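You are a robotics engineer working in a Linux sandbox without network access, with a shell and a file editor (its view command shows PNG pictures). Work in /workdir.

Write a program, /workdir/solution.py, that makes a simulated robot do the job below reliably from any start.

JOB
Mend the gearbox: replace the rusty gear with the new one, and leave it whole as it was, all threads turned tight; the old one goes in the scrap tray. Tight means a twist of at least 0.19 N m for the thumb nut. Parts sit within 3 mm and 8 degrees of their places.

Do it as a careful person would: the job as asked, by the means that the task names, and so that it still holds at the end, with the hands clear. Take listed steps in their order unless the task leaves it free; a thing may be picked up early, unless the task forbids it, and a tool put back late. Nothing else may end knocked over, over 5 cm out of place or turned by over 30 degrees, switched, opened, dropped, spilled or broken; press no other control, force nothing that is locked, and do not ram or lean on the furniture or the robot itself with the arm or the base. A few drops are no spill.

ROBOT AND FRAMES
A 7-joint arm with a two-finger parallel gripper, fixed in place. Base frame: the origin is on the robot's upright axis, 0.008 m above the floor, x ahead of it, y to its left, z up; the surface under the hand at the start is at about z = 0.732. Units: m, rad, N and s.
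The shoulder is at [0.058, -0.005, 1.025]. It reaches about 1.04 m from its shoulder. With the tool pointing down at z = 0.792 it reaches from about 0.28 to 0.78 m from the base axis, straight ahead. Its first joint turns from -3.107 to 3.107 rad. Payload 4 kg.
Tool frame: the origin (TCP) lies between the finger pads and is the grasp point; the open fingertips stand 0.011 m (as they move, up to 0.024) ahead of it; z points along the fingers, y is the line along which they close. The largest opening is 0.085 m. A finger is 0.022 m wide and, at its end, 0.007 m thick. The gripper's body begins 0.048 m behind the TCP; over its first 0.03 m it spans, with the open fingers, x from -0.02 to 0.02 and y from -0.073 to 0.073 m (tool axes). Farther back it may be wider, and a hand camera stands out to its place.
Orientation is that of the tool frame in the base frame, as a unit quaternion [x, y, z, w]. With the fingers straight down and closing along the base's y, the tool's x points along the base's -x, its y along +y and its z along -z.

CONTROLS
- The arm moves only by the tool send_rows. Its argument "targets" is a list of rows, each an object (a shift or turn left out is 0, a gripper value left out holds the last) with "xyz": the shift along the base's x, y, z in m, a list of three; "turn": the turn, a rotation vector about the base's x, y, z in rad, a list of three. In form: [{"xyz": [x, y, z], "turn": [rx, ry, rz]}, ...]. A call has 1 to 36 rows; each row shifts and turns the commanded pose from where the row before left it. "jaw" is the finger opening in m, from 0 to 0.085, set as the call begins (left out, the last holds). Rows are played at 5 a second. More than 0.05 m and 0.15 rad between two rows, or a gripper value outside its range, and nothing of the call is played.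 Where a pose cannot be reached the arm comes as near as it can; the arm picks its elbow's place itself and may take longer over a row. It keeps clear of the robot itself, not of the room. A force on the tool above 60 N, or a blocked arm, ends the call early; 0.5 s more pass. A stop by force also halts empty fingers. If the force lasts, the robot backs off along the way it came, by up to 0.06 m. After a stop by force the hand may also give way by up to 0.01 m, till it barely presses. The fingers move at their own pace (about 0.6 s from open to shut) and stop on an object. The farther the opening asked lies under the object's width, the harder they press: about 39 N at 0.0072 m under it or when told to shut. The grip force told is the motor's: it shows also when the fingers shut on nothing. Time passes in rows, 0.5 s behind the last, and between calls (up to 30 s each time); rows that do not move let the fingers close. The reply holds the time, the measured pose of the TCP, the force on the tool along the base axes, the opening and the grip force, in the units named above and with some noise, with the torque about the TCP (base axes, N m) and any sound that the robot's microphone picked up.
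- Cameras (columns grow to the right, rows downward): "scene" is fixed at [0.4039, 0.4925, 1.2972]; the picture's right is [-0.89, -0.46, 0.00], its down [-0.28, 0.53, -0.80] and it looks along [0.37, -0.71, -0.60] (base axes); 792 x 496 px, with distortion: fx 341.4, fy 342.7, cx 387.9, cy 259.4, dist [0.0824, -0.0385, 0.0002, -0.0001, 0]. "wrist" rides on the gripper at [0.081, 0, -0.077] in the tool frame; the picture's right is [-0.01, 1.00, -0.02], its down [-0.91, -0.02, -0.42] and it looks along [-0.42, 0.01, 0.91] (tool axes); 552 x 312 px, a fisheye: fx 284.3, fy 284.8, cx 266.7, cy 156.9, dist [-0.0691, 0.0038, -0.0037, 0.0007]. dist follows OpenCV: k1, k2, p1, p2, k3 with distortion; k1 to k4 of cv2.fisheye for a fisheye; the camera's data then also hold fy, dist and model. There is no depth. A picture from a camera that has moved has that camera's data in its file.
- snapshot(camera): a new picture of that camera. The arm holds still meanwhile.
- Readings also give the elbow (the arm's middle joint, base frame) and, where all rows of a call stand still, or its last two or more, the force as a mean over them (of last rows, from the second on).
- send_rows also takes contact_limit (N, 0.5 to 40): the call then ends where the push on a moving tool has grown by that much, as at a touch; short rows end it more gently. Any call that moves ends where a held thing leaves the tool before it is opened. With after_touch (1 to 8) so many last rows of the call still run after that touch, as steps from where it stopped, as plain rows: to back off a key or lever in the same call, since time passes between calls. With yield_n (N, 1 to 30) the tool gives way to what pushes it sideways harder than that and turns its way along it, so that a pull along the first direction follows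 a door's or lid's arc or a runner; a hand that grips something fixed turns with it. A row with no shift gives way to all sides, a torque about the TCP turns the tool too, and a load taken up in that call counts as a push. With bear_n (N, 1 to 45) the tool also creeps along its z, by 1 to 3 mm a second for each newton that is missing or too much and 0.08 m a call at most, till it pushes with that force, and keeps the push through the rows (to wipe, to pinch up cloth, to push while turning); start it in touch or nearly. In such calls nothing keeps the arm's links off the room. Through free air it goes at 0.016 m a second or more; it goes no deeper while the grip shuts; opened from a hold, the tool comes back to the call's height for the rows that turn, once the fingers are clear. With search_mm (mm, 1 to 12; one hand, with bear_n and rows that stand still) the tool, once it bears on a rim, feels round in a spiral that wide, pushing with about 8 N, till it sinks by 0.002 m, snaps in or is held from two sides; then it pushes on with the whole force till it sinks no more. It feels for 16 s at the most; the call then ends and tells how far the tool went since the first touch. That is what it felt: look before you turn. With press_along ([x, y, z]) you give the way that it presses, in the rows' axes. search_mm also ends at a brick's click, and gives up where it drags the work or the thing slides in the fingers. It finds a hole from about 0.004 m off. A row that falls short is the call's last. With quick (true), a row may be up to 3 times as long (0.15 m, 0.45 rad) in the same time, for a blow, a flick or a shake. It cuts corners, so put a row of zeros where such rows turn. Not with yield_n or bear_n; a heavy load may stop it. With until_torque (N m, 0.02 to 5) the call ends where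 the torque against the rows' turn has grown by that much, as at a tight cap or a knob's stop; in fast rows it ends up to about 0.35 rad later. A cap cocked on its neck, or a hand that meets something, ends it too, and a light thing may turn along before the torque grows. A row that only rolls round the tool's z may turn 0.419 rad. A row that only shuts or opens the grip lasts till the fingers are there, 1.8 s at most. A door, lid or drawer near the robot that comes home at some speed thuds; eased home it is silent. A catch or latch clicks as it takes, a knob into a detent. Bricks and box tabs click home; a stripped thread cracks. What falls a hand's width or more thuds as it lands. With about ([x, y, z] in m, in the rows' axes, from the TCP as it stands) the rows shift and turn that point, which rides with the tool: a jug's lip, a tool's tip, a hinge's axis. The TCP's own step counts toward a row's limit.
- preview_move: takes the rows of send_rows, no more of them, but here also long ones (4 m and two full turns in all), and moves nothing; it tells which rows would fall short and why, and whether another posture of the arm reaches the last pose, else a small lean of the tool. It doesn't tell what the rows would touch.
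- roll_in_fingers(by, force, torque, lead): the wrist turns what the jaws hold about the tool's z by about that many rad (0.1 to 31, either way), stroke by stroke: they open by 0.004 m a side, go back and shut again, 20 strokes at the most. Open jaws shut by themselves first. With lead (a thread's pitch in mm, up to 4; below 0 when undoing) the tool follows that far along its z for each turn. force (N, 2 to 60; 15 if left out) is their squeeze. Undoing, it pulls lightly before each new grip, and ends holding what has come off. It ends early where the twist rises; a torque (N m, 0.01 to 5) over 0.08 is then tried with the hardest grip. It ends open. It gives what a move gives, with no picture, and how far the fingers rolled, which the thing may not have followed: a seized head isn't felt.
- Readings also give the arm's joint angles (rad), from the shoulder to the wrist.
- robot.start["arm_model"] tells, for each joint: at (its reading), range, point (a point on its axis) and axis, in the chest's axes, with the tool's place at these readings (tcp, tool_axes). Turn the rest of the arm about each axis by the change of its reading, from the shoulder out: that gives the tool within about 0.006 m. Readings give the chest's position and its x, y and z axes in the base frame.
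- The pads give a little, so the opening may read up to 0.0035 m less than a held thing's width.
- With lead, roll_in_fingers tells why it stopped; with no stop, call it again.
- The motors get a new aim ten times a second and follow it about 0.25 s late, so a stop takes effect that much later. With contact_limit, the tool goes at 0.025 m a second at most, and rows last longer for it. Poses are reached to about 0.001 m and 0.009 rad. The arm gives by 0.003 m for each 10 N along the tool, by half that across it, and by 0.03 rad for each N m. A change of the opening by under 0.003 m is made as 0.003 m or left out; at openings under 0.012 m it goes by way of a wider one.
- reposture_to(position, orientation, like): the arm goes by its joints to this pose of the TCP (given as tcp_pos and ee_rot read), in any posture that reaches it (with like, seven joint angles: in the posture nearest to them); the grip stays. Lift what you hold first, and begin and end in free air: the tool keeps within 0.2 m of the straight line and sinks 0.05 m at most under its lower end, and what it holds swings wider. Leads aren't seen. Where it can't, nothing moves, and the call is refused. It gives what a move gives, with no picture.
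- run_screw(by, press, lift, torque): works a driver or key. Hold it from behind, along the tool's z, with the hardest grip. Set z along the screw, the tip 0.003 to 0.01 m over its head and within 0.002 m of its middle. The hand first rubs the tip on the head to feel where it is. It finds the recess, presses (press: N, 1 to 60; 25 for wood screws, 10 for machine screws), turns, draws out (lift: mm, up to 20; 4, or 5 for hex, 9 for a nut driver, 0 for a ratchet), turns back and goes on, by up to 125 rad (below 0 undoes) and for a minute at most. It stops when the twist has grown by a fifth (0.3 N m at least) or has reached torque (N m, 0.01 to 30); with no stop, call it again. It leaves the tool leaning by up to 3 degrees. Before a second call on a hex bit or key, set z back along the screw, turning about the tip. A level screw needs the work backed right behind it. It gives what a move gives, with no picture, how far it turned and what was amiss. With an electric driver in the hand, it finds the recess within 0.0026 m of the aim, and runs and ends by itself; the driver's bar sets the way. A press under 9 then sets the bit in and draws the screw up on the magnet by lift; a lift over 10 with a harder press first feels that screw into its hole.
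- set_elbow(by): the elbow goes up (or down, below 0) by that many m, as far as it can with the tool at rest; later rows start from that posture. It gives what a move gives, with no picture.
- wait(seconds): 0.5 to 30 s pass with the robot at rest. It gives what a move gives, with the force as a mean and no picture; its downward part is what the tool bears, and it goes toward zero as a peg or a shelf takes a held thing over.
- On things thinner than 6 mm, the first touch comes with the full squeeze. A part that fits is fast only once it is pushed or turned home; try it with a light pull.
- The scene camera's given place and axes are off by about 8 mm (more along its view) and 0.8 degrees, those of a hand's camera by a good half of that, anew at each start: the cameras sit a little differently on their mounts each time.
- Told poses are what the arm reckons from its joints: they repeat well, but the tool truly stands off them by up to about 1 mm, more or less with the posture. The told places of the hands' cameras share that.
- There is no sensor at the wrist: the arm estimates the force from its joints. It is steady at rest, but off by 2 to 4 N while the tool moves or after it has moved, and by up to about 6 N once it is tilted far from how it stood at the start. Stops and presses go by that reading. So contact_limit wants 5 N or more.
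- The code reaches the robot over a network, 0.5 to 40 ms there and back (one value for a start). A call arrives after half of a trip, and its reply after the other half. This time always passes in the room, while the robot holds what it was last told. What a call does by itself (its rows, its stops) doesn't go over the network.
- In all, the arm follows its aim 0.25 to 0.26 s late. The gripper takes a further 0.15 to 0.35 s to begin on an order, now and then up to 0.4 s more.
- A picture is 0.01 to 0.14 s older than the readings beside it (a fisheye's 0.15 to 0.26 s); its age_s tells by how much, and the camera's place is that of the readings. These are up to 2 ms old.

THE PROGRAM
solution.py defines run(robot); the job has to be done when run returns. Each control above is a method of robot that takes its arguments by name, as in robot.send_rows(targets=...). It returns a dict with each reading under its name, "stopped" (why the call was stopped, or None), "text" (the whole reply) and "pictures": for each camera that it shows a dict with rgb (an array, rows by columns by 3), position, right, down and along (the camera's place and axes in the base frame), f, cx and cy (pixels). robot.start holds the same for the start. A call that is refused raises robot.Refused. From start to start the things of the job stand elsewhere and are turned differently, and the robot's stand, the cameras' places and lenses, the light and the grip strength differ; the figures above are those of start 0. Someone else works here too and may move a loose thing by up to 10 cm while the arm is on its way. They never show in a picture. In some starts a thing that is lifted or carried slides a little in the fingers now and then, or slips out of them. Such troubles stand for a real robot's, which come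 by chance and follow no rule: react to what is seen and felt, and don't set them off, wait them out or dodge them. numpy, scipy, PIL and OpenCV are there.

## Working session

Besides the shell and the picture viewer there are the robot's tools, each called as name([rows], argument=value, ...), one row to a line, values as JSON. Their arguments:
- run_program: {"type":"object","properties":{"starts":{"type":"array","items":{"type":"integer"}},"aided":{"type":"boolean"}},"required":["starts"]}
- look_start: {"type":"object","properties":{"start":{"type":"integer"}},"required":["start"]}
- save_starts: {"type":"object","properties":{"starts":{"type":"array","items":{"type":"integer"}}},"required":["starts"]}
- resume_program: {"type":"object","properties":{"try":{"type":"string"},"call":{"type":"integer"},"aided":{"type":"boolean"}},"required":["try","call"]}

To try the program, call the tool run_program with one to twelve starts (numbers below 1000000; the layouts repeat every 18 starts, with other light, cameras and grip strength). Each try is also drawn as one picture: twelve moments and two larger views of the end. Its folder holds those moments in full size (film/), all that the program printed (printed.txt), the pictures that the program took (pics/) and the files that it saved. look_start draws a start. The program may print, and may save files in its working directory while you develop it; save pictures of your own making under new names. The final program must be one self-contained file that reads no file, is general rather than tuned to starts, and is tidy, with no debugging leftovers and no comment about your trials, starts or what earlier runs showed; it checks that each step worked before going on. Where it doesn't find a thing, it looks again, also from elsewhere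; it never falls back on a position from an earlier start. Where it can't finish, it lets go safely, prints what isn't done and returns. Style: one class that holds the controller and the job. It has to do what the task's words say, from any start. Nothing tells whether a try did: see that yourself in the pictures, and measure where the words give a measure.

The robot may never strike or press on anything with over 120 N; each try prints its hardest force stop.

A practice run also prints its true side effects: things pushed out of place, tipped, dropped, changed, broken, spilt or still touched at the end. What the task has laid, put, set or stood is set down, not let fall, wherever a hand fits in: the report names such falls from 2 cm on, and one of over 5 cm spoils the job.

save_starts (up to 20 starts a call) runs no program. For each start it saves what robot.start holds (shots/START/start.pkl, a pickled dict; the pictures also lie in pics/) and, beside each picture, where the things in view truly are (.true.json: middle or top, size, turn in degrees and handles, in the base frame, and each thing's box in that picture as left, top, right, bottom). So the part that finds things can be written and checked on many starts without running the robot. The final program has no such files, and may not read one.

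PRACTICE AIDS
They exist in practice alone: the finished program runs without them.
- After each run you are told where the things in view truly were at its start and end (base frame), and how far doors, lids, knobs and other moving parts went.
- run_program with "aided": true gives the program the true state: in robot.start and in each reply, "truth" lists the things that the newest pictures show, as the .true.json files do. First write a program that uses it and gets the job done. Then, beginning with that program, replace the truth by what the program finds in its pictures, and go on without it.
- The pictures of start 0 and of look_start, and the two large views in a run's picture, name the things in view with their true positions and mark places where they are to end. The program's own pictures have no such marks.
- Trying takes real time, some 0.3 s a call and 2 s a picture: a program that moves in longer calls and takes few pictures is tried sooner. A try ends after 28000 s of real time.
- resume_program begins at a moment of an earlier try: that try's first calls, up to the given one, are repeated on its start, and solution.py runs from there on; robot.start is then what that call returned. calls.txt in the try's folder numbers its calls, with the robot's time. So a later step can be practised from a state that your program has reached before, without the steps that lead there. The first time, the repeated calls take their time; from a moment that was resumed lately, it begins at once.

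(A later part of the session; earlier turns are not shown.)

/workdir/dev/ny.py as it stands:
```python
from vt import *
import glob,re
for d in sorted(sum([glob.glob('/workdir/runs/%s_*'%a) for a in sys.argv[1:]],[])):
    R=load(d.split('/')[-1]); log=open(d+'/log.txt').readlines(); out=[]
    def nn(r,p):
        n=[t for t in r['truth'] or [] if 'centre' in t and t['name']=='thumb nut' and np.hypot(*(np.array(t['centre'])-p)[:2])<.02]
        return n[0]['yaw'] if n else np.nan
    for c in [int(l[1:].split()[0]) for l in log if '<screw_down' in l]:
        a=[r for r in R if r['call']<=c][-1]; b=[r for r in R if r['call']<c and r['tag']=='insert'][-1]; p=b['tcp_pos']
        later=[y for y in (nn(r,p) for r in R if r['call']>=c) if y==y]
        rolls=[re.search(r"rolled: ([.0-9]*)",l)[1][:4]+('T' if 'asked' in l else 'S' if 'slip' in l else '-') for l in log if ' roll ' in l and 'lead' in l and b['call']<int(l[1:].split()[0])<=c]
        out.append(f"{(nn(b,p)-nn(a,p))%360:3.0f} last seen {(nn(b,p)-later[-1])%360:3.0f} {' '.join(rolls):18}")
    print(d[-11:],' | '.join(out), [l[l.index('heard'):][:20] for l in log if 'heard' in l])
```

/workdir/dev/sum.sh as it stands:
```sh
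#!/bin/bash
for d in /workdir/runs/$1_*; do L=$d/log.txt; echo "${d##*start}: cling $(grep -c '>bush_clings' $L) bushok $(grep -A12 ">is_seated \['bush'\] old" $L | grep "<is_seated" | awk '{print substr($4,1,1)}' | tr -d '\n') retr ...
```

```bash
cd /workdir; cat src/job.py | sed -n 1,470p
```

```text
# ---------------------------------------------------------------------------------------------------- the arm

SHOULDER = np.array([0.06, 0.0, 1.025])
WRIST = 0.31            # from the TCP back to the wrist joint
FULL_STRETCH = 0.731    # from the shoulder to the wrist joint, at most
EASY_STRETCH = 0.712
LEAN_OVER = 0.42        # how far the hand can lean with its camera going down, as it sets a part down
HAND_TO_TOOL = np.diag([-1.0, 1.0, -1.0])


def stretch(hand):
    return np.linalg.norm(hand[..., :3, 3] + WRIST * hand[..., :3, 2] - SHOULDER, axis=-1)


def bearing(point):
    return math.atan2(point[1] - SHOULDER[1], point[0] - SHOULDER[0])


def roll_of(hand):
    """About where the arm's last joint stands for a pose of the hand."""
    return wrap(yaw_of(hand) - math.pi - bearing(hand[:3, 3]))


def hand_at(point, roll=0.0, lean=0.0):
    return frame(point, bearing(point) + math.pi + roll, lean)


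def leaned_out(hand, pivot, limit=EASY_STRETCH):
    """The pose, with the fingers pointing away from the robot as far as the arm's length asks for."""
    axis = np.array([math.sin(bearing(pivot)), -math.cos(bearing(pivot)), 0])
    for lean in np.arange(0, 0.8, 0.02):
        pose = turned(hand, pivot, lean * axis)
        if stretch(pose) <= limit:
            break
    return pose


def drawn_in(hand, limit=FULL_STRETCH):
    """The pose, shifted towards the robot as far as the arm's length asks for."""
    wrist = hand[:3, 3] + WRIST * hand[:3, 2] - SHOULDER
    spare = math.sqrt(max(limit ** 2 - wrist[2] ** 2, 0)) / math.hypot(*wrist[:2])
    return frame([*(wrist[:2] * min(spare - 1, 0)), 0]) @ hand


def way(start, goal, step=0.04, ease=True):
    """Poses from start to goal, one for each row, that keep the last joint off its ends."""
    yaw = roll_of(goal) + bearing(goal[:3, 3]) - roll_of(start) - bearing(start[:3, 3])
    leans = [Rotation.from_matrix((frame(yaw=-yaw_of(p)) @ p)[:3, :3]) for p in (start, goal)]
    lean, shift = (leans[1] * leans[0].inv()).as_rotvec(), goal[:3, 3] - start[:3, 3]
    rows = max(np.linalg.norm(shift) / step, (abs(yaw) + np.linalg.norm(lean)) / 0.14)
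    if rows < 1e-4:
        return []
    paces = np.ones(math.ceil(rows))
    if ease:
        paces = np.r_[0.3, 0.7, np.ones(max(0, math.ceil(rows - 2))), 0.7, 0.3]
    poses = []
    for share in np.cumsum(paces) / paces.sum():
        pose = frame(start[:3, 3] + share * shift, yaw_of(start) + share * yaw)
        pose[:3, :3] = pose[:3, :3] @ (Rotation.from_rotvec(share * lean) * leans[0]).as_matrix()
        poses.append(pose)
    return poses


def spin(start, angle):
    """Poses that only roll the hand, anticlockwise from above."""
    rows = math.ceil(abs(angle) / 0.39)
    return [start @ frame(yaw=angle * (k + 1) / rows) for k in range(rows)]


def swaying(poses, radius):
    """The poses, shifted along a level spiral that closes in on the last one."""
    return [frame(placed(frame(yaw=k * math.pi / 4), np.array([radius * (1 - k / len(poses)), 0, 0]))) @ pose
            for k, pose in enumerate(poses, 1)]


def underside(grip):
    """Points on the fingers, the gripper's body and the camera, in the hand's frame, as it closes for a pinch."""
    shut, wide, tip = grip.width / 2 / MM + 2, grip.opening / 2 / MM, -fingertip(grip.width) / MM
    pad, link = np.linspace(-11.5, 11.5, 5), (-19, 0, 19)
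    rows = [(pad, shut, tip), (pad, wide + 3, tip + 1), (pad, wide + 8, tip + 1), (pad[::4], wide + 2, tip + 15),
            (pad[::2], wide + 12, tip + 20), (pad[::4], wide + 2, tip + 32), (link, wide + 12, tip + 41),
            (link, wide + 32, tip + 45), (link, wide + 1, tip + 54), (link, 8, 48),
            ((-38, 38), 20, 65), ((-38, 38), 60, 65), ((-100, -70, 40), 20, 58), ((-50, 50), 30, 130)]
    return np.array([(x, side * y, z) for xs, y, z in rows for x in xs for side in (-1, 1)]) * MM


def slant_of(part, axis):
    """How far the hand has to lean back to bring upright a part whose axis is given in the hand's frame."""
    if part is RUSTY_GEAR:
        axis = axis * np.copysign(1, axis[..., 2:])
    return wrap(np.arctan2(-axis[..., 0], axis[..., 2]) - 1) + 1


def plan_grip(part, pose, ground, yaw, missed):
    """The best pinch and pose of the hand on a loose part: clear of the ground, in reach, upright, at the yaw, and
    unlike the poses that have missed it."""
    angles = np.array(list(itertools.product(np.radians(range(-180, 180, 6)), np.arange(-11, 13) * 0.06,
                                             np.arange(-2, 3) * 0.15)))
    turns = np.tile(np.eye(4), (len(angles), 1, 1))
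    turns[:, :3, :3] = Rotation.from_euler('ZYX', angles + [yaw, 0, 0]).as_matrix()
    twist, lean, sideways = angles.T
    roll, slant = wrap(yaw + twist - math.pi - bearing(pose[:3, 3])), slant_of(part, pose[:3, 2] @ turns[:, :3, :3])
    awkward = (0.05 * abs(twist) + 0.3 * (abs(twist) > 0.05) + np.maximum(lean, -1.5 * lean) + 2 * abs(sideways)
               + 20 * np.maximum(abs(roll) - 2.8, 0))
    to_right = 0.5 * abs(slant) + 2.5 * abs(slant - slant.clip(-LEAN_OVER, part.lean))
    options = []
    for grip in part.pinches if pose[2, 2] > -0.5 else part.pinches[-1:]:
        along = abs(turns[:, :3, 1] @ pose[:3, :3] @ (UP if grip.across is None else grip.across)).clip(0, 1)
        askew = np.arcsin(along) if grip.across is None else np.arccos(along)
        price = (awkward + 3 * askew + (0.2 if grip.across is UP else to_right) + (grip is not part.pinches[0]))
        for aside, back in itertools.product((0, -3, 3, -6, 6), (0, 1, 2, 3.5, 5, 7)) if askew.min() < 0.6 else ():
            hands = frame(placed(pose, grip.at)) @ turns[askew < 0.6] @ frame((aside * MM, 0, grip.back + back * MM))
            points = placed_each(hands, underside(grip))
            sunk = ground(points) + 0.5 * MM - points[..., 2]
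            if grip.across is None and pose[2, 2] > 0.3:
                local = placed(np.linalg.inv(pose), points)
                sunk = np.maximum(sunk, part.summit(local) - local[..., 2])
            bite = (fingertip(grip.width) - grip.back) / MM - back
            cost = (price[askew < 0.6] + 0.01 * abs(aside) + 0.03 * back + 0.1 * max(2 - bite, 0) ** 2
                    + 0.5 * sunk.max(1).clip(0) / MM + 0.3 * (stretch(hands) - EASY_STRETCH).clip(0) / MM)
            for miss in missed:
                cost += 2 * np.exp(-(((hands - miss) / [0.5, 0.5, 0.5, 0.03]) ** 2).sum((1, 2)))
            options.append((cost.min(), grip, hands[cost.argmin()]))
    return min(options, key=lambda option: option[0], default=(0, None, None))[1:]


# ---------------------------------------------------------------------------------------------------- the job

NUTS = ('first nut', 'second nut')
THINGS = {NUTS[0]: NUT, NUTS[1]: NUT, 'cover': COVER, 'rod': ROD, 'old gear': RUSTY_GEAR, 'new gear': GEAR,
          'bush': BUSH, 'washer': WASHER, 'tray': TRAY}
# Where the parts sit in the case, and how far above that they are clear of their pins.
SEATS = {name: frame(np.array(at) * MM) for name, at in {
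    NUTS[0]: (*STUDS[0], 45.8), NUTS[1]: (*STUDS[1], 45.8), 'cover': (0, 0, 42.5), 'rod': (-14, 0, 27),
    'old gear': (-20, 0, 19), 'new gear': (-20, 0, 19), 'bush': (-20, 0, 19), 'washer': (-20, 0, 16)}.items()}
ENTRY = {NUTS[0]: 0.019, NUTS[1]: 0.019, 'cover': 0.023, 'rod': 0.017, 'new gear': 0.026, 'bush': 0.025,
         'washer': 0.028}
ROUND = (*NUTS, 'bush', 'washer')
NOMINAL_TABLE = 0.735
CLEARANCE = 0.072       # above the table, over everything on the case
PITCH = 1 * MM
THREAD = 6.5 * MM       # how far a nut runs on its thread
STROKE = 4.6            # rad that one grip turns a nut
TIGHTEN = 0.35          # N m
NIP = 0.7               # rad that the fingers turn on beyond that


class GearboxMender:
    def __init__(self, robot):
        self.robot = robot
        self.reading = robot.start
        self.aim = self.hand
        self.mount = np.eye(4)
        self.case = None
        self.table = NOMINAL_TABLE
        self.at = {}                # where each loose thing was last seen
        self.astray = set()         # loose parts that may lie any way up
        self.colours = {}           # samples of each part's colour
        self.missed = []            # poses in which the hand has reached for a part in vain
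        self.fitted = set(SEATS) - {'new gear'}
        self.held, self.in_hand, self.grip = None, None, NUT.pinches[0]
        self.grid, self.bare = None, None

    # ------------------------------------------------------------------------------------------ moving

    @property
    def hand(self):
        pose = frame(self.reading['tcp_pos'])
        pose[:3, :3] = Rotation.from_quat(self.reading['ee_rot']).as_matrix() @ HAND_TO_TOOL
        return pose

    @property
    def width(self):
        return self.reading['grip_width']

    def note(self, reading):
        """Keeps a reply, and notices when the held part is gone."""
        self.reading = reading
        if self.held and (self.width < 0.006 or 'left the tool' in (reading['stopped'] or '')):
            name, self.held = self.held, None
            self.at[name] = frame([*(self.hand @ self.in_hand)[:2, 3], self.table], yaw_of(self.hand @ self.in_hand))
            self.astray.add(name)
            self.aim = self.hand
            raise InterruptedError(f'the {name} slipped out of the fingers')

    def play(self, poses, **options):
        """Sends the hand through the poses. Returns why it stopped early, or None."""
        for first in range(0, len(poses), 36):
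            rows = []
            for pose in poses[first:first + 36]:
                turn = Rotation.from_matrix(pose[:3, :3] @ self.aim[:3, :3].T).as_rotvec()
                rows.append({'xyz': (pose[:3, 3] - self.aim[:3, 3]).round(7).tolist(), 'turn': turn.round(7).tolist()})
                self.aim = pose
            self.note(self.robot.send_rows(targets=rows, **options))
            stopped = self.reading['stopped'] or ('out of reach' if 'out of reach' in self.reading['text'] else None)
            if stopped and "row's line" in stopped:
                self.aim = raised(self.aim, self.hand[2, 3] - self.aim[2, 3])
            elif stopped and 'hold nothing' not in stopped or 'bear_n' in options:
                self.aim = self.hand
            if stopped:
                return stopped
        return None

    def move(self, *goals, step=0.04, **options):
        """Through free air, by way of the goals. Returns whether the hand arrived."""
        poses = [self.aim]
        for goal in goals:
            poses += way(poses[-1], goal, step)
        stopped = self.play(poses[1:] + poses[-1:], **options) or ''
        drift, miss = offset(self.aim, self.hand), offset(poses[-1], self.hand)
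        far_off = np.linalg.norm(drift[:3]) > 1.5 * MM or np.linalg.norm(drift[3:]) > 0.02
        self.aim = self.aim @ nudge(drift * (1 if far_off else 0.2))
        if 'passed its limit' in stopped or 'blocked' in stopped:
            raise InterruptedError('the arm met something')
        return np.linalg.norm(miss[:3]) < 0.01 and np.linalg.norm(miss[3:]) < 0.1

    def lift(self, height, step=0.004, pull=9):
        """Draws what the fingers hold straight up, and puts it back if it holds fast. Returns whether it came."""
        start = self.aim
        rows = way(start, drawn_in(raised(start, height)), step)
        if self.play(rows + rows[-1:], contact_limit=pull) or self.hand[2, 3] < self.aim[2, 3] - 3.5 * MM:
            self.play(way(self.aim, start, step, False) + [start])
            return False
        return True

    def roll_to(self, goal, **options):
        """Lets the fingers move, then shifts the hand to the goal's place and rolls it round to the goal."""
        angle = roll_of(goal) - roll_of(self.aim)
        there = goal @ frame(yaw=-angle)
        self.play([self.aim] + way(self.aim, there, ease=False) + spin(there, angle), **options)

    def hangs(self, hand):
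        """How far the held part reaches below the TCP with the hand at a pose."""
        return hand[2, 3] - placed(hand @ self.in_hand, THINGS[self.held].hull)[:, 2].min()

    def travel(self, goal, **options):
        """Up, over everything on the table, and down to the goal; from a fresh posture if the arm is contorted."""
        joints = self.reading['joint angles']
        for contorted in (abs(joints[2]) > 1.4 or joints[5] < 0 and tilt_of(goal) < 0.5, True):
            if contorted:
                self.unfold()
            safe = self.table + CLEARANCE + (max(self.hangs(self.aim), self.hangs(goal)) if self.held else 0.03)
            over = [drawn_in(raised(p, safe - p[2, 3])) for p in (self.aim, goal) if p[2, 3] < safe - MM]
            if self.move(*over, goal, step=0.03 if self.held else 0.045, **options) or contorted:
                return

    def lower(self, goal, beyond=0.0):
        """Straight down to the goal and a little beyond, ending at a touch. Returns the height left to go."""
        slow = raised(goal, min(0.008, max(0.0, self.aim[2, 3] - goal[2, 3])))
        self.play(way(self.aim, slow, 0.004, False) + way(slow, raised(goal, -beyond), 0.0015, False) or [goal],
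                  contact_limit=6)
        return self.hand[2, 3] - goal[2, 3]

    def straighten_elbow(self):
        if abs(self.reading['joint angles'][2]) > 0.5:
            self.note(self.robot.set_elbow(by=0.2))
            self.aim = self.hand

    def unfold(self):
        """Into the posture from which the hand can roll freely both ways."""
        pose = hand_at(SHOULDER + [0.5, 0, 0.035])
        if self.aim[2, 3] < pose[2, 3] - 0.05:
            self.move(drawn_in(raised(self.aim, 0.06)), drawn_in(raised(self.aim, pose[2, 3] - self.aim[2, 3]), 0.62))
        quaternion = Rotation.from_matrix(pose[:3, :3] @ HAND_TO_TOOL).as_quat()
        self.note(self.robot.reposture_to(position=pose[:3, 3].tolist(), orientation=quaternion.tolist(),
                                          like=[0, 0.7, 0, 1.6, 0, 0.8, 0]))
        self.aim = self.hand

    # ------------------------------------------------------------------------------------------ seeing

    def look(self):
        return make_view(self.robot.snapshot(camera='wrist')['pictures']['wrist'], self.hand, self.width)

    def look_at(self, point, height, roll=0.0):
        pose = raised(hand_at(point, roll), height)
        if stretch(pose) > EASY_STRETCH:
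            pose = leaned_out(raised(hand_at(point), height), point)
        self.travel(drawn_in(pose), **({} if self.held else {'jaw': 0.085}))
        return self.look()

    def bodies(self, but=None):
        """The things that can hide others, with their poses."""
        poses = {**self.at, **{name: self.case @ SEATS[name] for name in self.fitted}}
        if self.held:
            poses[self.held] = self.hand @ self.in_hand
        return [(THINGS[name], pose) for name, pose in poses.items() if name != but] + \
            ([] if but == 'case' else [(OPEN_CASE, self.case)])

    def fit_case(self, views, guess, known_to):
        shut = 'cover' in self.fitted
        others = [body for body in self.bodies('case') if not (shut and body[0] is COVER)]
        return fit(SHUT_CASE if shut else OPEN_CASE, views, self.mount, guess, known_to, others)

    def case_in(self, view):
        """The case's pose as this picture has it, which shares the arm's small errors at this posture."""
        found = self.fit_case([view], self.case, spread(1.5, 0.7, 0.03, 0.4))
        if found.quality < 0.3 or apart(found.pose, self.case) > 3 * MM:
            raise InterruptedError('the gearbox is not where it was')
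        return found.pose if found.quality > 0.5 else self.case

    def follow_case(self):
        """Finds the case again, as it may have been shifted."""
        views = [self.look_at(self.case[:3, 3], 0.19, roll) for roll in (-1.0, 1.0)]
        part, turns = SHUT_CASE if 'cover' in self.fitted else OPEN_CASE, yaw_of(self.case) + np.arange(-0.8, 0.8, 0.05)
        guesses = [self.case, *sweep(part, views, self.mount, self.case[:3, 3], 0.15, 0.0025, turns, count=2)]
        best = best_of(self.fit_case(views, guess, spread(4, 0.01, 0.01, 4)) for guess in guesses)
        if best.quality > 0.6:
            self.case = best.pose

    def survey(self, bearings, distance):
        self.unfold()
        views, leans = [], [0.05, 0.65]
        for angle in bearings:
            for lean in leans:
                point = SHOULDER + [distance * math.cos(angle), distance * math.sin(angle), 0.035]
                self.move(hand_at(point, lean=lean), step=0.045, jaw=0.085)
                views.append(self.look())
            leans.reverse()
        return views

    def find_case(self, views):
        """Finds the case, and on it the camera's mount and the table's height."""
        for guess in sweep(SHUT_CASE, views, self.mount, np.array([0.55, 0.1, NOMINAL_TABLE]), 0.5, 0.004, count=2):
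            over = drawn_in(raised(guess, 0.19), EASY_STRETCH)[:3, 3]
            close = []
            for roll in (-0.7, -2.2, 0.8, 2.3):
                self.move(hand_at(over, roll), step=0.045)
                close.append(self.look())
            found = calibrate(close, guess)
            if found.quality < 0.6:
                continue
            flat = placed(found.pose, np.array([46 * MM, -6 * MM, SHUT_CASE.face + fingertip(0)]))
            above = frame(flat, yaw_of(found.pose) + self.side(found.pose))
            self.move(drawn_in(raised(above, 0.06)), raised(above, 0.025), jaw=0.008)
            error = self.feel_down(above, 0.02)
            self.move(raised(above, error + 0.03))
            unmoved = fit(SHUT_CASE, [self.look()], found.mount, found.pose, spread(1.5, 1.5, 0.03, 0.4)).quality > 0.5
            if abs(error) > 0.018 or not unmoved:
                continue
            mount = np.linalg.inv(close[0].eye) @ raised(close[0].eye @ found.mount, error)
            found = fit(SHUT_CASE, close, mount, raised(found.pose, error), spread(5, 0.01, 0.01, 2),
                        mount_spread=MOUNT_SPREAD)
            self.case, self.mount, self.table = found.pose, found.mount, found.pose[2, 3]
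            return True
        return False

    def feel_down(self, goal, beyond):
        """Slowly down till the hand touches something. Returns how far above the goal that was."""
        self.play(way(self.aim, raised(goal, -beyond), 0.002, False), contact_limit=6)
        return self.hand[2, 3] - goal[2, 3]

    def find_everything(self):
        views = []
        for bearings, distance in (((-0.3, 0.2, 0.7), 0.5), ((1.0, 0.45, -0.05, -0.6), 0.42), ((-0.5, 0.0, 0.5), 0.5)):
            latest = self.survey(bearings, distance)
            views = latest if self.case is None else views + latest
            if self.case is None and not self.find_case(views):
                continue
            self.grid, self.bare = bare_table(views, self.mount, self.case[:3, 3], 0.45, 0.005)
            for name, foot, cell in (('tray', 0, 0.004), ('new gear', 0.007, 0.0025)):
                if name in self.at:
                    continue
                for guess in sweep(THINGS[name], views, self.mount, self.case[:3, 3] + foot * UP, 0.5, cell, count=3):
                    if stretch(hand_at(guess[:3, 3], lean=0.6)) < FULL_STRETCH and apart(guess, self.case) > 0.08:
                        self.at[name] = guess
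                        if self.sight(name, self.look_at(guess[:3, 3], 0.15)):
                            break
                        del self.at[name]
            if 'tray' in self.at and 'new gear' in self.at:
                return
        raise RuntimeError('the gearbox, the new gear or the scrap tray is not to be seen')

    def ground(self, name):
        return relief(self.bodies(name), np.array([*self.at[name][:2, 3], self.table]))

    def sight(self, name, view, enough=0.65):
        """Looks for a loose thing in a picture, first where it was last seen. Notes its pose if it is there."""
        part, last, others = THINGS[name], self.at[name], self.bodies(name)

        def near(guesses):
            fits = (resting(part, [view], self.mount, guess, others, self.table) for guess in guesses)
            return best_of(f for f in fits if has_room(part, f.pose, others, self.table - 2 * MM))

        best = near([last])
        if best.quality < 0.8:
            cell = 0.002 if part in (TRAY, COVER) else 0.001
            best = best_of([best, near(sweep(part, [view], self.mount, last[:3, 3], 0.13, cell, count=4))])
        found = best.quality > (enough if apart(best.pose, last) < 8 * MM else 0.65 if part is TRAY else 0.72)
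        if found:
            self.at[name] = best.pose
            self.learn_colours(name, view, best.pose)
        return found

    def learn_colours(self, name, view, pose):
        if name not in self.colours:
            shown = visible(THINGS[name], view, self.mount, pose, self.bodies(name))
            pixels = project(view, self.mount, placed(pose, THINGS[name].core[shown]))
            self.colours[name] = sample(view.rgb, pixels[None])

    def hunt(self, name, view):
        """Looks from all sides for a part that may lie any way up, and on anything. Returns the best fit."""
        part, last, others = THINGS[name], self.at[name], self.bodies(name)
        over = drawn_in(frame([*last[:2, 3], self.table + 0.16]), EASY_STRETCH)[:3, 3]
        views = [view]
        for roll in (-2.0, 2.0):
            self.travel(hand_at(over, roll))
            views.append(self.look())
        for view in views:
            view.like = likeness(view, self.colours.get(name, self.colours[NUTS[0]]))
            for twin in (placed(pose, body.hull) for body, pose in others if body is part):
                cv2.fillConvexPoly(view.like, cv2.convexHull(project(view, self.mount, twin).astype(np.int32)), 0)

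        def judge(guess, tilt):
            found = fit(part, views, self.mount, guess, spread(2, 2, tilt, 5), others, least=0.3)
            colour = coloured(part, views, self.mount, found.pose[None])[0] / (0.4 if part is GEAR else 0.65)
            found.quality *= min(1, colour) * has_room(part, found.pose, others, self.table)
            return found

        guesses = [last, self.case @ SEATS[name], *tumbled(part, views, self.mount, last, self.ground(name)),
                   *sweep(part, views, self.mount, np.array([*last[:2, 3], self.table]), 0.15, 0.0015, count=2)]
        best, middle = best_of(judge(guess, 3) for guess in guesses), part.pinches[0].at
        about = frame(placed(best.pose, middle), math.atan2(best.pose[1, 0], best.pose[0, 0]))
        level = best_of(judge(about @ nudge([0, 0, 0, flip, 0, 0]) @ frame(-middle), 0.05) for flip in (0, math.pi))
        if level.quality > best.quality - 0.04:
            best = level
        if part in (ROD, BUSH, WASHER) and best.pose[2, 2] < 0:
            best.pose = best.pose @ nudge([0, 0, part.hull[:, 2].max(), math.pi, 0, 0])
        return Record(pose=best.pose, quality=best.quality, views=views)

    def locate(self, name, roll=0.0):
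        """Looks for a loose thing from above, and further round if it has gone. Returns pictures of it."""
        last, best = self.at[name], Record(quality=0)
        for x, y in ((0, 0), (-0.14, 0), (-0.02, 0.17), (-0.02, -0.17), (-0.15, -0.25), (-0.15, 0.25)):
            self.at[name] = frame((x, y, 0)) @ last
            view = self.look_at(self.at[name][:3, 3], 0.15, 0.0 if x or y or name in self.astray else roll)
            if name not in self.astray and self.sight(name, view):
                return [view]
            if name != 'tray':
                best = best_of([best, self.hunt(name, view)])
            if best.quality > 0.4 and apart(best.pose, best.views[-1].hand) > 0.05:
                self.at[name] = best.pose
                best = self.hunt(name, self.look_at(best.pose[:3, 3], 0.15))
            if best.quality > 0.65:
                break
        self.at[name] = best.pose if best.quality > 0.5 else last
        if best.quality <= 0.5:
            raise RuntimeError(f'the {name} is not to be seen')
        self.astray.discard(name)
        return best.views

    def see_held(self, view):
        """Measures how the held part lies between the fingers."""
        part, expected, others = THINGS[self.held], view.hand @ self.in_hand, self.bodies(self.held)
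        best = fit(part, [view], self.mount, expected, spread(1.5, 0.3, 0.3, 3), others)
        middle = placed(expected, self.grip.at)
        slides = [frame(view.hand[:3, :3] @ [x, 0, z]) @ turned(expected, middle, lean * view.hand[:3, 1])
                  for x in np.arange(-8, 9, 1.0) * MM for z in np.arange(-8, 4, 1.5) * MM
                  for lean in np.radians(np.arange(-40, 41, 4))]
        likeliest = slides[agreement(part, [view], self.mount, np.array(slides), 1.2).argmax()]
        guesses = [likeliest] + [turned(expected, middle, math.pi * view.hand[:3, 1])] * (part is NUT)
        slid = best_of(fit(part, [view], self.mount, guess, spread(2, 2, 3, 3), others) for guess in guesses)
        if slid.quality > best.quality + 0.12:
            best = slid
        if best.quality > 0.35:
            self.in_hand = np.linalg.inv(view.hand) @ best.pose
        return best.quality > 0.35

    # ------------------------------------------------------------------------------------------ handling
```

```bash
cd /workdir; sed -n 470,920p src/job.py
```

```text
    # ------------------------------------------------------------------------------------------ handling

    @staticmethod
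    def side(pose):
        """Which way round the hand goes on a part that has to be gripped across its y."""
        return 0.0 if abs(roll_of(frame(pose[:3, 3], yaw_of(pose)))) < 2.7 else math.pi

    def grip_on(self, name):
        """A pinch and the hand's pose for it: as the part's seat needs them if that can be done, else as it can."""
        part, pose = THINGS[name], self.case @ SEATS[name] if name in self.fitted else self.at[name]
        yaw = yaw_of(hand_at(pose[:3, 3])) if name in ROUND else yaw_of(pose) + self.side(self.case)
        if name in self.fitted:
            return part.pinches[0], frame(placed(pose, part.pinches[0].tcp), yaw - (STROKE / 2 if name in NUTS else 0))
        return plan_grip(part, pose, self.ground(name), yaw, self.missed)

    def reach_for(self, name, views):
        """Brings the open fingers round a part. Returns its pose, or None if that failed."""
        part, (grip, hand) = THINGS[name], self.grip_on(name)
        if grip is None:
            return None
        self.grip = grip
        self.missed.append(hand)
        self.travel(drawn_in(raised(hand, 0.028)), jaw=grip.opening)
        self.straighten_elbow()
        view, others = self.look(), self.bodies(name)
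        if name in self.fitted:
            pose, seat = self.case @ SEATS[name], self.case_in(view) @ SEATS[name]
            found = fit(part, [view], self.mount, seat, spread(0.3, 3 if part is NUT else 0.1, 0.05, 0.3), others)
            spun = best_of(fit(part, [view], self.mount, seat @ frame(yaw=turn), spread(0.3, 0.1, 0.05, 8), others)
                           for turn in part.turns if part is RUSTY_GEAR)
            found = spun if spun.quality > found.quality + 0.12 else found
        else:
            pose = self.at[name]
            found = resting(part, views + [view], self.mount, pose, others, self.table)
            found = fit(part, [view], self.mount, found.pose, spread(1.5, 0.1, 0.1, 3), others)
        if found.quality > 0.4:
            self.learn_colours(name, view, found.pose)
        elif visible(part, view, self.mount, found.pose, others).sum() > 25:
            return None
        hand = found.pose @ np.linalg.inv(pose) @ hand
        self.move(drawn_in(raised(hand, 0.02)))
        if self.lower(hand, 6 * MM if part in (GEAR, WASHER) else 0.0) > 3.5 * MM:
            self.move(drawn_in(raised(hand, 0.028)))
            return None
        return found.pose

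    def take(self, name, pose):
        """Notes that the shut fingers hold a part that lay at the pose; they have centred and aligned it."""
        if name == 'new gear' and pose[:3, 2] @ self.hand[:3, 2] > 0.8:     # the fingertips rest on its face
            tips = placed(np.linalg.inv(pose) @ self.hand, underside(self.grip))
            gap = (tips[:, 2] - GEAR.summit(tips)).min()
            pose = pose @ frame(gap * UP) if abs(gap) < 6 * MM else pose
        in_hand = np.linalg.inv(self.hand) @ pose
        middle = placed(in_hand, self.grip.at)
        axis = in_hand[:3, :3] @ (UP if self.grip.across is None else self.grip.across)
        aligned = axis * ([1, 0, 1] if self.grip.across is None else [0, 1, 0])
        turn = np.cross(axis, aligned / np.linalg.norm(aligned))
        self.held, self.in_hand = name, frame((0, -middle[1], 0)) @ turned(in_hand, middle, turn)
        self.fitted.discard(name)
        self.at.pop(name, None)
        self.missed.clear()

    def pick(self, name):
        """Grips a part and lifts it clear. Returns whether it is held."""
        views, seat = [], self.case @ SEATS[name]
        if self.held == name:
            return True
        if name not in self.fitted:
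            views = self.locate(name, 0.0 if name in (*ROUND, *self.astray) else roll_of(self.grip_on(name)[1]))
            if name in NUTS and apart(self.at[name], seat) < 2.5 * MM:
                self.fitted.add(name)
        pose = self.reach_for(name, views)
        if pose is not None:
            self.play([self.aim], jaw=0.0)
            if abs(self.width - self.grip.width) > 3.5 * MM:
                self.let_go()
            elif name in NUTS and name in self.fitted:
                self.unscrew(name, pose[2, 3] - seat[2, 3])
            else:
                self.take(name, pose)
                if name == 'old gear' and apart(pose, seat) < 3 * MM and pose[2, 3] < seat[2, 3] + 0.01:
                    self.draw_off_shaft(raised(self.aim, seat[2, 3] - pose[2, 3]))
                elif not self.lift(0.028):
                    self.at[name] = pose
                    self.let_go()
        if not self.held and name not in self.fitted:
            self.astray.add(name)
        return self.held == name

    def bush_clings(self):
        """Whether the bush's brass shows in the held gear's bore, on the side where a sunken bush is hidden."""
        view = self.look()
        self.see_held(view)
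        bore, hub = arc(0, np.arange(2.5, 8, 0.5), 17.9, -yaw_of(self.in_hand), 0.8), arc(15, (2, 4), 17.9, 0, 2.5)
        return brassy(view, self.mount, view.hand @ self.in_hand, bore, hub) > 0.08

    def bush_shows(self, view, pose):
        """Whether the far side of the bush's rim, seen aslant, stands out as brass against the case's floor."""
        away = pose[:3, 3] - view.eye[:3, 3]
        rim, floor = arc(0, [5.3], 20, 0, 0.5), [(5.3, y, 20) for y in (-10, -8, 8, 10)]
        return brassy(view, self.mount, frame(pose[:3, 3], math.atan2(away[1], away[0])), rim, floor) > 0.5

    def draw_off_shaft(self, seated):
        """Lifts the rusty gear so that the washer and the bush stay behind; seated is the hand's pose on it at home.

        The washer clings to the gear for a while and carries the bush, so the gear is swayed till both sink back. The
        bush can also wedge in the end of the bore, from which rocking frees it while the shaft still guides it.
        """
        if not self.lift(seated[2, 3] + 0.011 - self.aim[2, 3]):
            raise RuntimeError('the rusty gear holds fast')
        lifted = self.aim
        for k, sway in enumerate(np.tile([0, 1, 0, 1.5], 9) * MM):
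            if not self.bush_clings():
                break
            easing = min(k // 6, 3) * 0.5 * MM * np.array([math.cos(2.4 * k), math.sin(2.4 * k), 0])
            self.play(swaying([frame(easing) @ lifted] * 24, sway))
        else:
            raise RuntimeError('the bush sticks in the rusty gear')
        free, clear = raised(seated, 0.024), raised(seated, 0.05)
        aside = min((clear @ frame((0, y, 0.012)) for y in (-0.075, 0.075)), key=stretch)
        mouth = placed(free @ self.in_hand, 2 * MM * UP)
        self.move(free, step=0.004)
        for swing in (0.07, 0.08, 0.1, 0.08, 0.1, 0.12):
            self.play([turned(free, mouth, swing * (1 - k / 18) * math.sin(k * math.pi / 3) * axis)
                       for axis in np.eye(3)[:2] for k in range(1, 19)])
            self.move(drawn_in(clear), step=0.008)
            self.move(drawn_in(raised(clear, 0.012)), drawn_in(aside), step=0.02)
            if self.is_seated('bush', self.look()):
                return
            self.move(drawn_in(raised(clear, 0.012)), drawn_in(clear), step=0.02)
            if self.lower(free) > 2 * MM:
                break
        self.move(drawn_in(clear), step=0.008)

    def let_go(self):
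        self.held = None
        self.play([self.aim], jaw=max(self.grip.opening, min(self.width + 0.005, 0.085)))
        self.move(drawn_in(raised(self.aim, 0.03)), step=0.015)

    def free_spot(self, room, inward):
        """The bare place nearest the case that has so much room, in reach with the wrist so far inward of it."""
        free = self.bare.astype(np.uint8)
        cell = self.grid[0, 1, 0] - self.grid[0, 0, 0]
        for body, pose in self.bodies(self.held):
            cells = (placed(pose, body.points) - self.grid[0, 0])[:, :2] / cell
            cv2.fillConvexPoly(free, cv2.convexHull(cells.round().astype(np.int32)), 0)
        lack = np.maximum(room - cv2.distanceTransform(free, cv2.DIST_L2, 5) * cell, 0)
        out = np.linalg.norm((self.grid - SHOULDER)[..., :2], axis=-1)
        nearest = 0.33 + 0.7 * max(inward, 0)
        farthest = np.clip(np.linalg.norm((self.case[:3, 3] - SHOULDER)[:2]), nearest + 0.08, 0.64 + min(inward, 0))
        unreached = abs(out - out.clip(nearest, farthest))
        cost = np.linalg.norm(self.grid - self.case[:3, 3], axis=-1) + 20 * lack + 5 * unreached
        return self.grid[np.unravel_index(cost.argmin(), cost.shape)]

    def righting_lean(self):
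        """The lean of the hand that brings the held part as nearly upright as may be."""
        part = THINGS[self.held]
        return 0.0 if self.grip.across is UP else np.clip(slant_of(part, self.in_hand[:3, 2]), -LEAN_OVER, part.lean)

    def hand_for(self, spot, roll):
        """The hand's pose that sets the held part on a spot; one held by its faces is leant so that it lies down."""
        hand = hand_at(spot, roll, self.righting_lean()) @ nudge([0, 0, 0, 0.45 * round(self.in_hand[1, 2]), 0, 0])
        fingers = hand[2, 3] - placed(hand, underside(self.grip))[:, 2].min()
        return frame([*(spot - (hand @ self.in_hand)[:3, 3])[:2], max(self.hangs(hand), fingers)]) @ hand

    def park(self):
        """Sets the held part down on the table, turned so that it can be gripped again."""
        name, part = self.held, THINGS[self.held]
        for _ in range(5):
            lean, roll = self.righting_lean(), roll_of(self.hand)
            if lean > 0.5:
                spot = self.free_spot(max(part.room, 0.09), WRIST * math.sin(lean) * math.cos(0.7))
                roll = math.copysign(0.7, bearing(spot) - bearing(self.case[:3, 3]))
            else:
                regrip = 0.0 if name in ROUND else wrap(roll + yaw_of(self.in_hand) + self.side(self.case))
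                roll = np.clip(roll + np.clip(regrip, -2.4, 2.4) - regrip, -2.8, 2.8)
                spot = self.free_spot(part.room, WRIST * math.sin(lean) * math.cos(roll))
            self.travel(raised(self.hand_for(spot, roll), 0.022))
            self.see_held(self.look())
            goal = self.hand_for(spot, roll)
            self.move(raised(goal, 0.014))
            if self.lower(goal, 0.006) < 0.008 and self.reading['stopped']:
                self.at[name] = self.hand @ self.in_hand
                if tilt_of(self.at[name]) > 0.35:
                    self.astray.add(name)
                else:
                    self.at[name] = frame(spot, yaw_of(self.at[name]))
                self.let_go()
                return
            self.bare &= np.linalg.norm(self.grid - spot, axis=-1) > 0.03
        raise RuntimeError(f'there is no free place for the {name}')

    def scrap(self):
        """Sets the held gear down in the tray."""
        roll = roll_of(self.hand)

        def in_tray():
            spot = self.at['tray'][:3, 3] + 4 * MM * UP
            inward = np.array([-math.cos(bearing(spot)), -math.sin(bearing(spot)), 0])
            hand = self.hand_for(spot, roll)
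            shift = np.clip(stretch(hand) - EASY_STRETCH, 0, 0.01) * inward
            return leaned_out(frame(shift) @ hand, spot + shift + 0.027 * inward)

        for _ in range(4):
            self.travel(drawn_in(raised(in_tray(), 0.055)))
            view, last = self.look(), self.at['tray']
            self.see_held(view)
            if not self.sight('tray', view):
                self.locate('tray')
            if apart(last, self.at['tray']) < 0.01:
                self.move(raised(in_tray(), 0.035))
                if self.lower(in_tray(), 0.005) < 0.01:
                    pose, floor = self.hand @ self.in_hand, self.at['tray'][2, 3] + TRAY.face
                    self.at['old gear'] = pose if tilt_of(pose) > 0.9 else frame([*pose[:2, 3], floor], yaw_of(pose))
                    self.let_go()
                    return
        raise RuntimeError('the old gear could not be set into the tray')

    def held_square(self):
        """Whether the held part lies in the fingers as the case needs it."""
        yaw = -yaw_of(self.in_hand) if self.held in ROUND else self.side(self.case)
        off = offset(np.linalg.inv(frame(THINGS[self.held].pinches[0].tcp, yaw)), self.in_hand)
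        return np.linalg.norm(off[:3]) < 3 * MM and np.linalg.norm(off[3:5]) < 0.045 and abs(off[5]) < 0.15

    def over_seat(self, case):
        """The upright hand's pose that brings the held part to its seat."""
        seat, in_hand = case @ SEATS[self.held], frame(self.in_hand[:3, 3], yaw_of(self.in_hand))
        yaw = yaw_of(hand_at(seat[:3, 3]) @ in_hand) if self.held in ROUND else yaw_of(seat)
        return frame(seat[:3, 3], yaw) @ np.linalg.inv(in_hand)

    def insert(self):
        """Lowers the held part over its pins. Returns whether it went home; it is still held."""
        name, entry = self.held, ENTRY[self.held]
        short = THREAD if name in NUTS else 0.0
        high = max(entry, CLEARANCE - SEATS[name][2, 3] - 0.004)
        self.travel(drawn_in(raised(self.over_seat(self.case), high)))
        self.straighten_elbow()
        for attempt in range(5):
            view = self.look()
            if not self.see_held(view) or not self.held_square():
                return False
            goal = self.over_seat(self.case_in(view))
            self.move(raised(goal, entry), step=0.008)
            if attempt == 0 and high > entry + 0.005:
                continue
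            goal = raised(goal, short)
            gap = self.lower(goal, 0.002)
            if gap > 2 * MM and not (name == 'new gear' and gap < 0.012):
                self.play([self.aim] * 3, bear_n=8, search_mm=3)
                gap = self.lower(raised(self.aim, goal[2, 3] - self.aim[2, 3]), 0.002)
            if name == 'new gear' and 2 * MM < gap < 0.012:
                bore = (self.hand @ self.in_hand)[:3, 3]
                meshing = [turned(self.aim, bore, 0.08 * math.sin(k * math.pi / 8) * UP) for k in range(33)]
                self.play(swaying(meshing, MM), bear_n=4)
                gap = self.lower(raised(self.aim, goal[2, 3] - self.aim[2, 3]), 0.002)
            if gap < 2 * MM:
                return True
            self.move(raised(self.aim, goal[2, 3] - short + entry - self.aim[2, 3]), step=0.005)
        return False

    def lose(self, name):
        """Notes that a part is not on its seat, but somewhere about."""
        self.fitted.discard(name)
        self.astray.add(name)
        self.at[name] = self.case @ SEATS[name]

    def is_seated(self, name, view):
        part, seat, others = THINGS[name], self.case_in(view) @ SEATS[name], self.bodies(name)
        found = best_of(fit(part, [view], self.mount, seat @ frame(yaw=turn), spread(0.7, 2, 1, 4), others)
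                        for turn in ((0, -TOOTH, TOOTH) if part is GEAR else (0,)))
        off = offset(seat, found.pose)
        return (found.quality > (0.3 if part is BUSH else 0.45)
                and max(math.hypot(*off[:2]), off[2]) < 2.5 * MM and abs(off[5]) < math.radians(5)
                and (part is not BUSH or self.bush_shows(view, found.pose)))

    # ------------------------------------------------------------------------------------------ nuts

    def unscrew(self, name, height):
        """Turns the gripped nut, which stands so far up its thread, off it stroke by stroke. Ends holding it."""
        foot = self.aim[:3, 3] - height * UP
        for _ in range(16):
            height = min(height + PITCH * STROKE / (2 * math.pi), THREAD + MM)
            self.roll_to(hand_at(foot + height * UP, STROKE / 2), jaw=0.0)
            if abs(self.width - self.grip.width) > 2.5 * MM:
                self.let_go()
                self.lose(name)
                return
            if height > THREAD:
                self.take(name, self.hand @ frame(-self.grip.tcp))
                if self.lift(0.016, step=0.002, pull=6):
                    return
                self.held = None
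                self.fitted.add(name)
            self.roll_to(hand_at(foot + height * UP, -STROKE / 2), jaw=self.grip.opening)
        raise RuntimeError(f'the {name} does not come off')

    def nut_height(self, name, expected):
        """How far a nut on its stud is above its seat, and its pose."""
        view = self.look()
        seat = self.case_in(view) @ SEATS[name]
        found = fit(NUT, [view], self.mount, raised(seat, expected), spread(0.15, 3, 0.05, 1), self.bodies(name))
        return found.pose[2, 3] - seat[2, 3], found.pose

    def tighten(self, point):
        """Turns the nut at the point till its twist stops the hand, then nips it up till the fingers slip, since a
        jolt can pass for the twist. Returns whether the twist was enough."""
        self.move(hand_at(point))
        for _ in range(3):
            self.note(self.robot.roll_in_fingers(by=16, lead=PITCH / MM, torque=TIGHTEN))
            self.aim, stop = self.hand, self.reading['stopped'] or ''
            if stop:
                break
        centred = frame(point, yaw_of(self.aim))
        self.play([centred] + spin(centred, wrap(-roll_of(centred) - 1) + 1))
        self.move(hand_at(point))
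        self.play([self.aim @ frame(yaw=-angle) for angle in np.linspace(0, NIP, 11)], jaw=0.0)
        slipped_at = re.search(r'about ([\d.]+) N m', stop)
        return 'torque asked for' in stop or bool(slipped_at) and float(slipped_at[1]) > 0.25

    def screw_down(self, name):
        """Runs the held nut down its stud and tightens it. Returns whether it is tight on the cover."""
        self.roll_to(hand_at(self.aim[:3, 3] - 1.5 * MM * UP, -STROKE / 2))
        height = THREAD
        for _ in range(14):
            self.roll_to(hand_at(self.aim[:3, 3] + MM * UP, STROKE / 2), jaw=self.grip.opening)
            self.play([self.aim])
            height, pose = self.nut_height(name, height)
            start = hand_at(placed(pose, self.grip.tcp), STROKE / 2)
            self.move(start)
            if height < 1.5 * MM:
                break
            self.roll_to(hand_at(start[:3, 3] - 1.5 * MM * UP, -STROKE / 2), jaw=0.0)
        else:
            raise RuntimeError(f'the {name} does not run down its thread')
        tight = self.tighten(start[:3, 3])
        self.let_go()
        return tight and self.nut_height(name, 0)[0] < 3 * MM

    # ------------------------------------------------------------------------------------------ the steps

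    def persist(self, step):
        """Repeats a step until it says that it is done; a part that slips out is fetched again."""
        for attempt in range(14):
            try:
                if attempt and self.case is not None:
                    self.move(drawn_in(raised(self.aim, 0.03)), step=0.015)
                    self.follow_case()
                if step():
                    return
            except InterruptedError as trouble:
                print(trouble)
        raise RuntimeError('a step failed too often')

    def take_off(self, name):
        if not self.pick(name):
            return False
        self.park()
        return name not in self.astray and self.sight(name, self.look(), 0.5)

    def discard_old_gear(self):
        if self.pick('old gear'):
            self.scrap()
            if not self.sight('old gear', self.locate('tray')[0], 0.5):
                self.locate('old gear')
        if 'old gear' in self.fitted:
            return False
        return abs(offset(self.at['tray'], self.at['old gear'])[:3]).max() < 0.03

    def check_shaft(self):
        """Sees that the washer and the bush have stayed on the shaft; what has not is put on again later."""
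        missing, shaft = self.fitted & {'washer', 'bush'}, (self.case @ SEATS['bush'])[:3, 3]
        for roll in (1.5, -1.5, 2.5):
            if missing:
                self.travel(drawn_in(hand_at(shaft, roll) @ frame((-0.02, 0, 0.085))), jaw=0.085)
                view = self.look()
                missing = {name for name in missing if not self.is_seated(name, view)}
        for name in missing:
            self.lose(name)
        return 'washer' in self.fitted or 'bush' not in self.fitted or self.take_off('bush')

    def put_on(self, name):
        if name in self.fitted:
            return True
        if not self.pick(name):
            if name in self.fitted:
                self.lose(name)
            return False
        if not (self.held_square() and self.insert()):
            self.park()
            return False
        self.held, done = None, False
        self.fitted.add(name)
        try:
            if name in NUTS:
                done = self.screw_down(name)
            else:
                self.let_go()
                done = self.is_seated(name, self.look())
        finally:
            if not done:
                self.lose(name)
        return done

    def steps(self):
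        yield 'find the gearbox, the new gear and the tray', lambda: self.find_everything() or True
        for name in (*NUTS, 'cover', 'rod'):
            yield f'take the {name} off', lambda name=name: self.take_off(name)
        yield 'put the rusty gear in the scrap tray', self.discard_old_gear
        yield 'check the washer and the bush', self.check_shaft
        for name in ('washer', 'bush', 'new gear', 'rod', 'cover', *NUTS):
            yield f'have the {name} on', lambda name=name: self.put_on(name)

    def stand_clear(self):
        try:
            if self.held:
                self.park()
        except (InterruptedError, RuntimeError) as trouble:
            print(trouble)
        self.held = None
        self.play([self.aim], jaw=min(self.width + 0.006, 0.085))
        self.travel(drawn_in(frame([*self.aim[:2, 3], self.table + 0.22], yaw_of(self.aim)), 0.62))

    def mend(self):
        to_do = list(self.steps())
        try:
            while to_do:
                self.persist(to_do[0][1])
                to_do.pop(0)
            print('The gearbox is mended.')
        except (RuntimeError, self.robot.Refused) as trouble:
            print(f'stopped: {trouble}. Not done:', '; '.join(words for words, _ in to_do))
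        self.stand_clear()


def run(robot):
    GearboxMender(robot).mend()
```

```bash
cd /workdir/dev; python3 ny.py 047; ./sum.sh 047
```

```text
47_start108  30 last seen  30 12.4T              |  24 last seen  24 7.88T              []
47_start112  28 last seen  28 7.92T              |  28 last seen  28 8.02T              []
47_start113  25 last seen  25 8.22T              |  24 last seen  24 7.95T              []
47_start114  22 last seen  22 8.02T              |  22 last seen  22 3.45T              []
47_start115  []
47_start116  27 last seen  26 3.14T              |  21 last seen  21 7.85T              []
47_start117  32 last seen  32 12.4T              |  24 last seen  24 7.85T              []
47_start118  23 last seen  23 7.92T              | 179 last seen  45 4.55- 0.03-        |  23 last seen  23 4.83T              []
47_start119  26 last seen  24 8.29T              |  24 last seen  24 3.19T              []
47_start120  20 last seen  19 3.47T              |  22 last seen  22 3.35T              []
47_start121  24 last seen  24 3.82T              |  23 last seen  23 7.74T              []
47_start122  27 last seen  27 12.2T              |  24 last seen  24 7.92T              []
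108: cling 5 bushok T retry 0 hunt 0 notsq 0 search 0 mesh 0 liftF 0 seatF 0 tight T T 
112: cling 2 bushok T retry 0 hunt 0 notsq 0 search 0 mesh 0 liftF 1 seatF 0 tight T T 
113: cling 1 bushok T retry 1 hunt 0 notsq 1 search 0 mesh 0 liftF 0 seatF 0 tight T T 
114: cling 3 bushok T retry 4 hunt 10 notsq 2 search 0 mesh 0 liftF 0 seatF 0 tight T T 
115: cling 3 bushok T retry 1 hunt 8 notsq 0 search 0 mesh 0 liftF 0 seatF 0 tight 
116: cling 5 bushok T retry 1 hunt 0 notsq 1 search 1 mesh 1 liftF 0 seatF 0 tight T T 
117: cling 4 bushok T retry 1 hunt 2 notsq 0 search 1 mesh 1 liftF 0 seatF 0 tight T T 
118: cling 1 bushok T retry 1 hunt 1 notsq 0 search 0 mesh 0 liftF 0 seatF 0 tight T T 
119: cling 3 bushok T retry 1 hunt 0 notsq 1 search 0 mesh 0 liftF 0 seatF 0 tight T T 
120: cling 2 bushok T retry 1 hunt 0 notsq 1 search 0 mesh 0 liftF 0 seatF 0 tight T T 
121: cling 3 bushok T retry 1 hunt 0 notsq 1 search 0 mesh 0 liftF 0 seatF 0 tight T T 
122: cling 3 bushok T retry 2 hunt 2 notsq 1 search 2 mesh 0 liftF 0 seatF 0 tight T T 
```

```bash
cd /workdir; cat dev/ny.py; cat dev/lg.sh; cat runs/047_start118/printed.txt | tail -20; grep -n 'roll_in_fingers' runs/047_start118/log.txt | cut -c1-600
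```

```text
from vt import *
import glob,re
for d in sorted(sum([glob.glob('/workdir/runs/%s_*'%a) for a in sys.argv[1:]],[])):
    R=load(d.split('/')[-1]); log=open(d+'/log.txt').readlines(); out=[]
    def nn(r,p):
        n=[t for t in r['truth'] or [] if 'centre' in t and t['name']=='thumb nut' and np.hypot(*(np.array(t['centre'])-p)[:2])<.02]
        return n[0]['yaw'] if n else np.nan
    for c in [int(l[1:].split()[0]) for l in log if '<screw_down' in l]:
        a=[r for r in R if r['call']<=c][-1]; b=[r for r in R if r['call']<c and r['tag']=='insert'][-1]; p=b['tcp_pos']
        later=[y for y in (nn(r,p) for r in R if r['call']>=c) if y==y]
        rolls=[re.search(r"rolled: ([.0-9]*)",l)[1][:4]+('T' if 'asked' in l else 'S' if 'slip' in l else '-') for l in log if ' roll ' in l and 'lead' in l and b['call']<int(l[1:].split()[0])<=c]
        out.append(f"{(nn(b,p)-nn(a,p))%360:3.0f} last seen {(nn(b,p)-later[-1])%360:3.0f} {' '.join(rolls):18}")
    print(d[-11:],' | '.join(out), [l[l.index('heard'):][:20] for l in log if 'heard' in l])
#!/bin/bash
# lg.sh run from-call to-call : compact log
awk -v a=$2 -v b=$3 '{c=substr($1,2)+0} c>=a&&c<=b' /workdir/runs/$1/log.txt | grep -v "snap\|>hunt\|>locate\|>grip_on\|see_held\|>sight\|>held_sq" | sed 's/j3,7 [-0-9.]* [-0-9.]*//; s/tz [-0-9.]* //; s/000000000[0-9]*//; s/stopped: //; s/, /,/g; s/^\[\([0-9]*\) [0-9]*\]/\1/; s/  */ /g; s/contact_limit/cl/; s/aimerr/e/; s/ {}//' | awk '/ fit /{f=$0; next} {if(f!=""){print f; f=""} print}' | cut -c1-${4:-135}
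The gearbox is mended.
sim 1179.0 real 2514 calls 392
```

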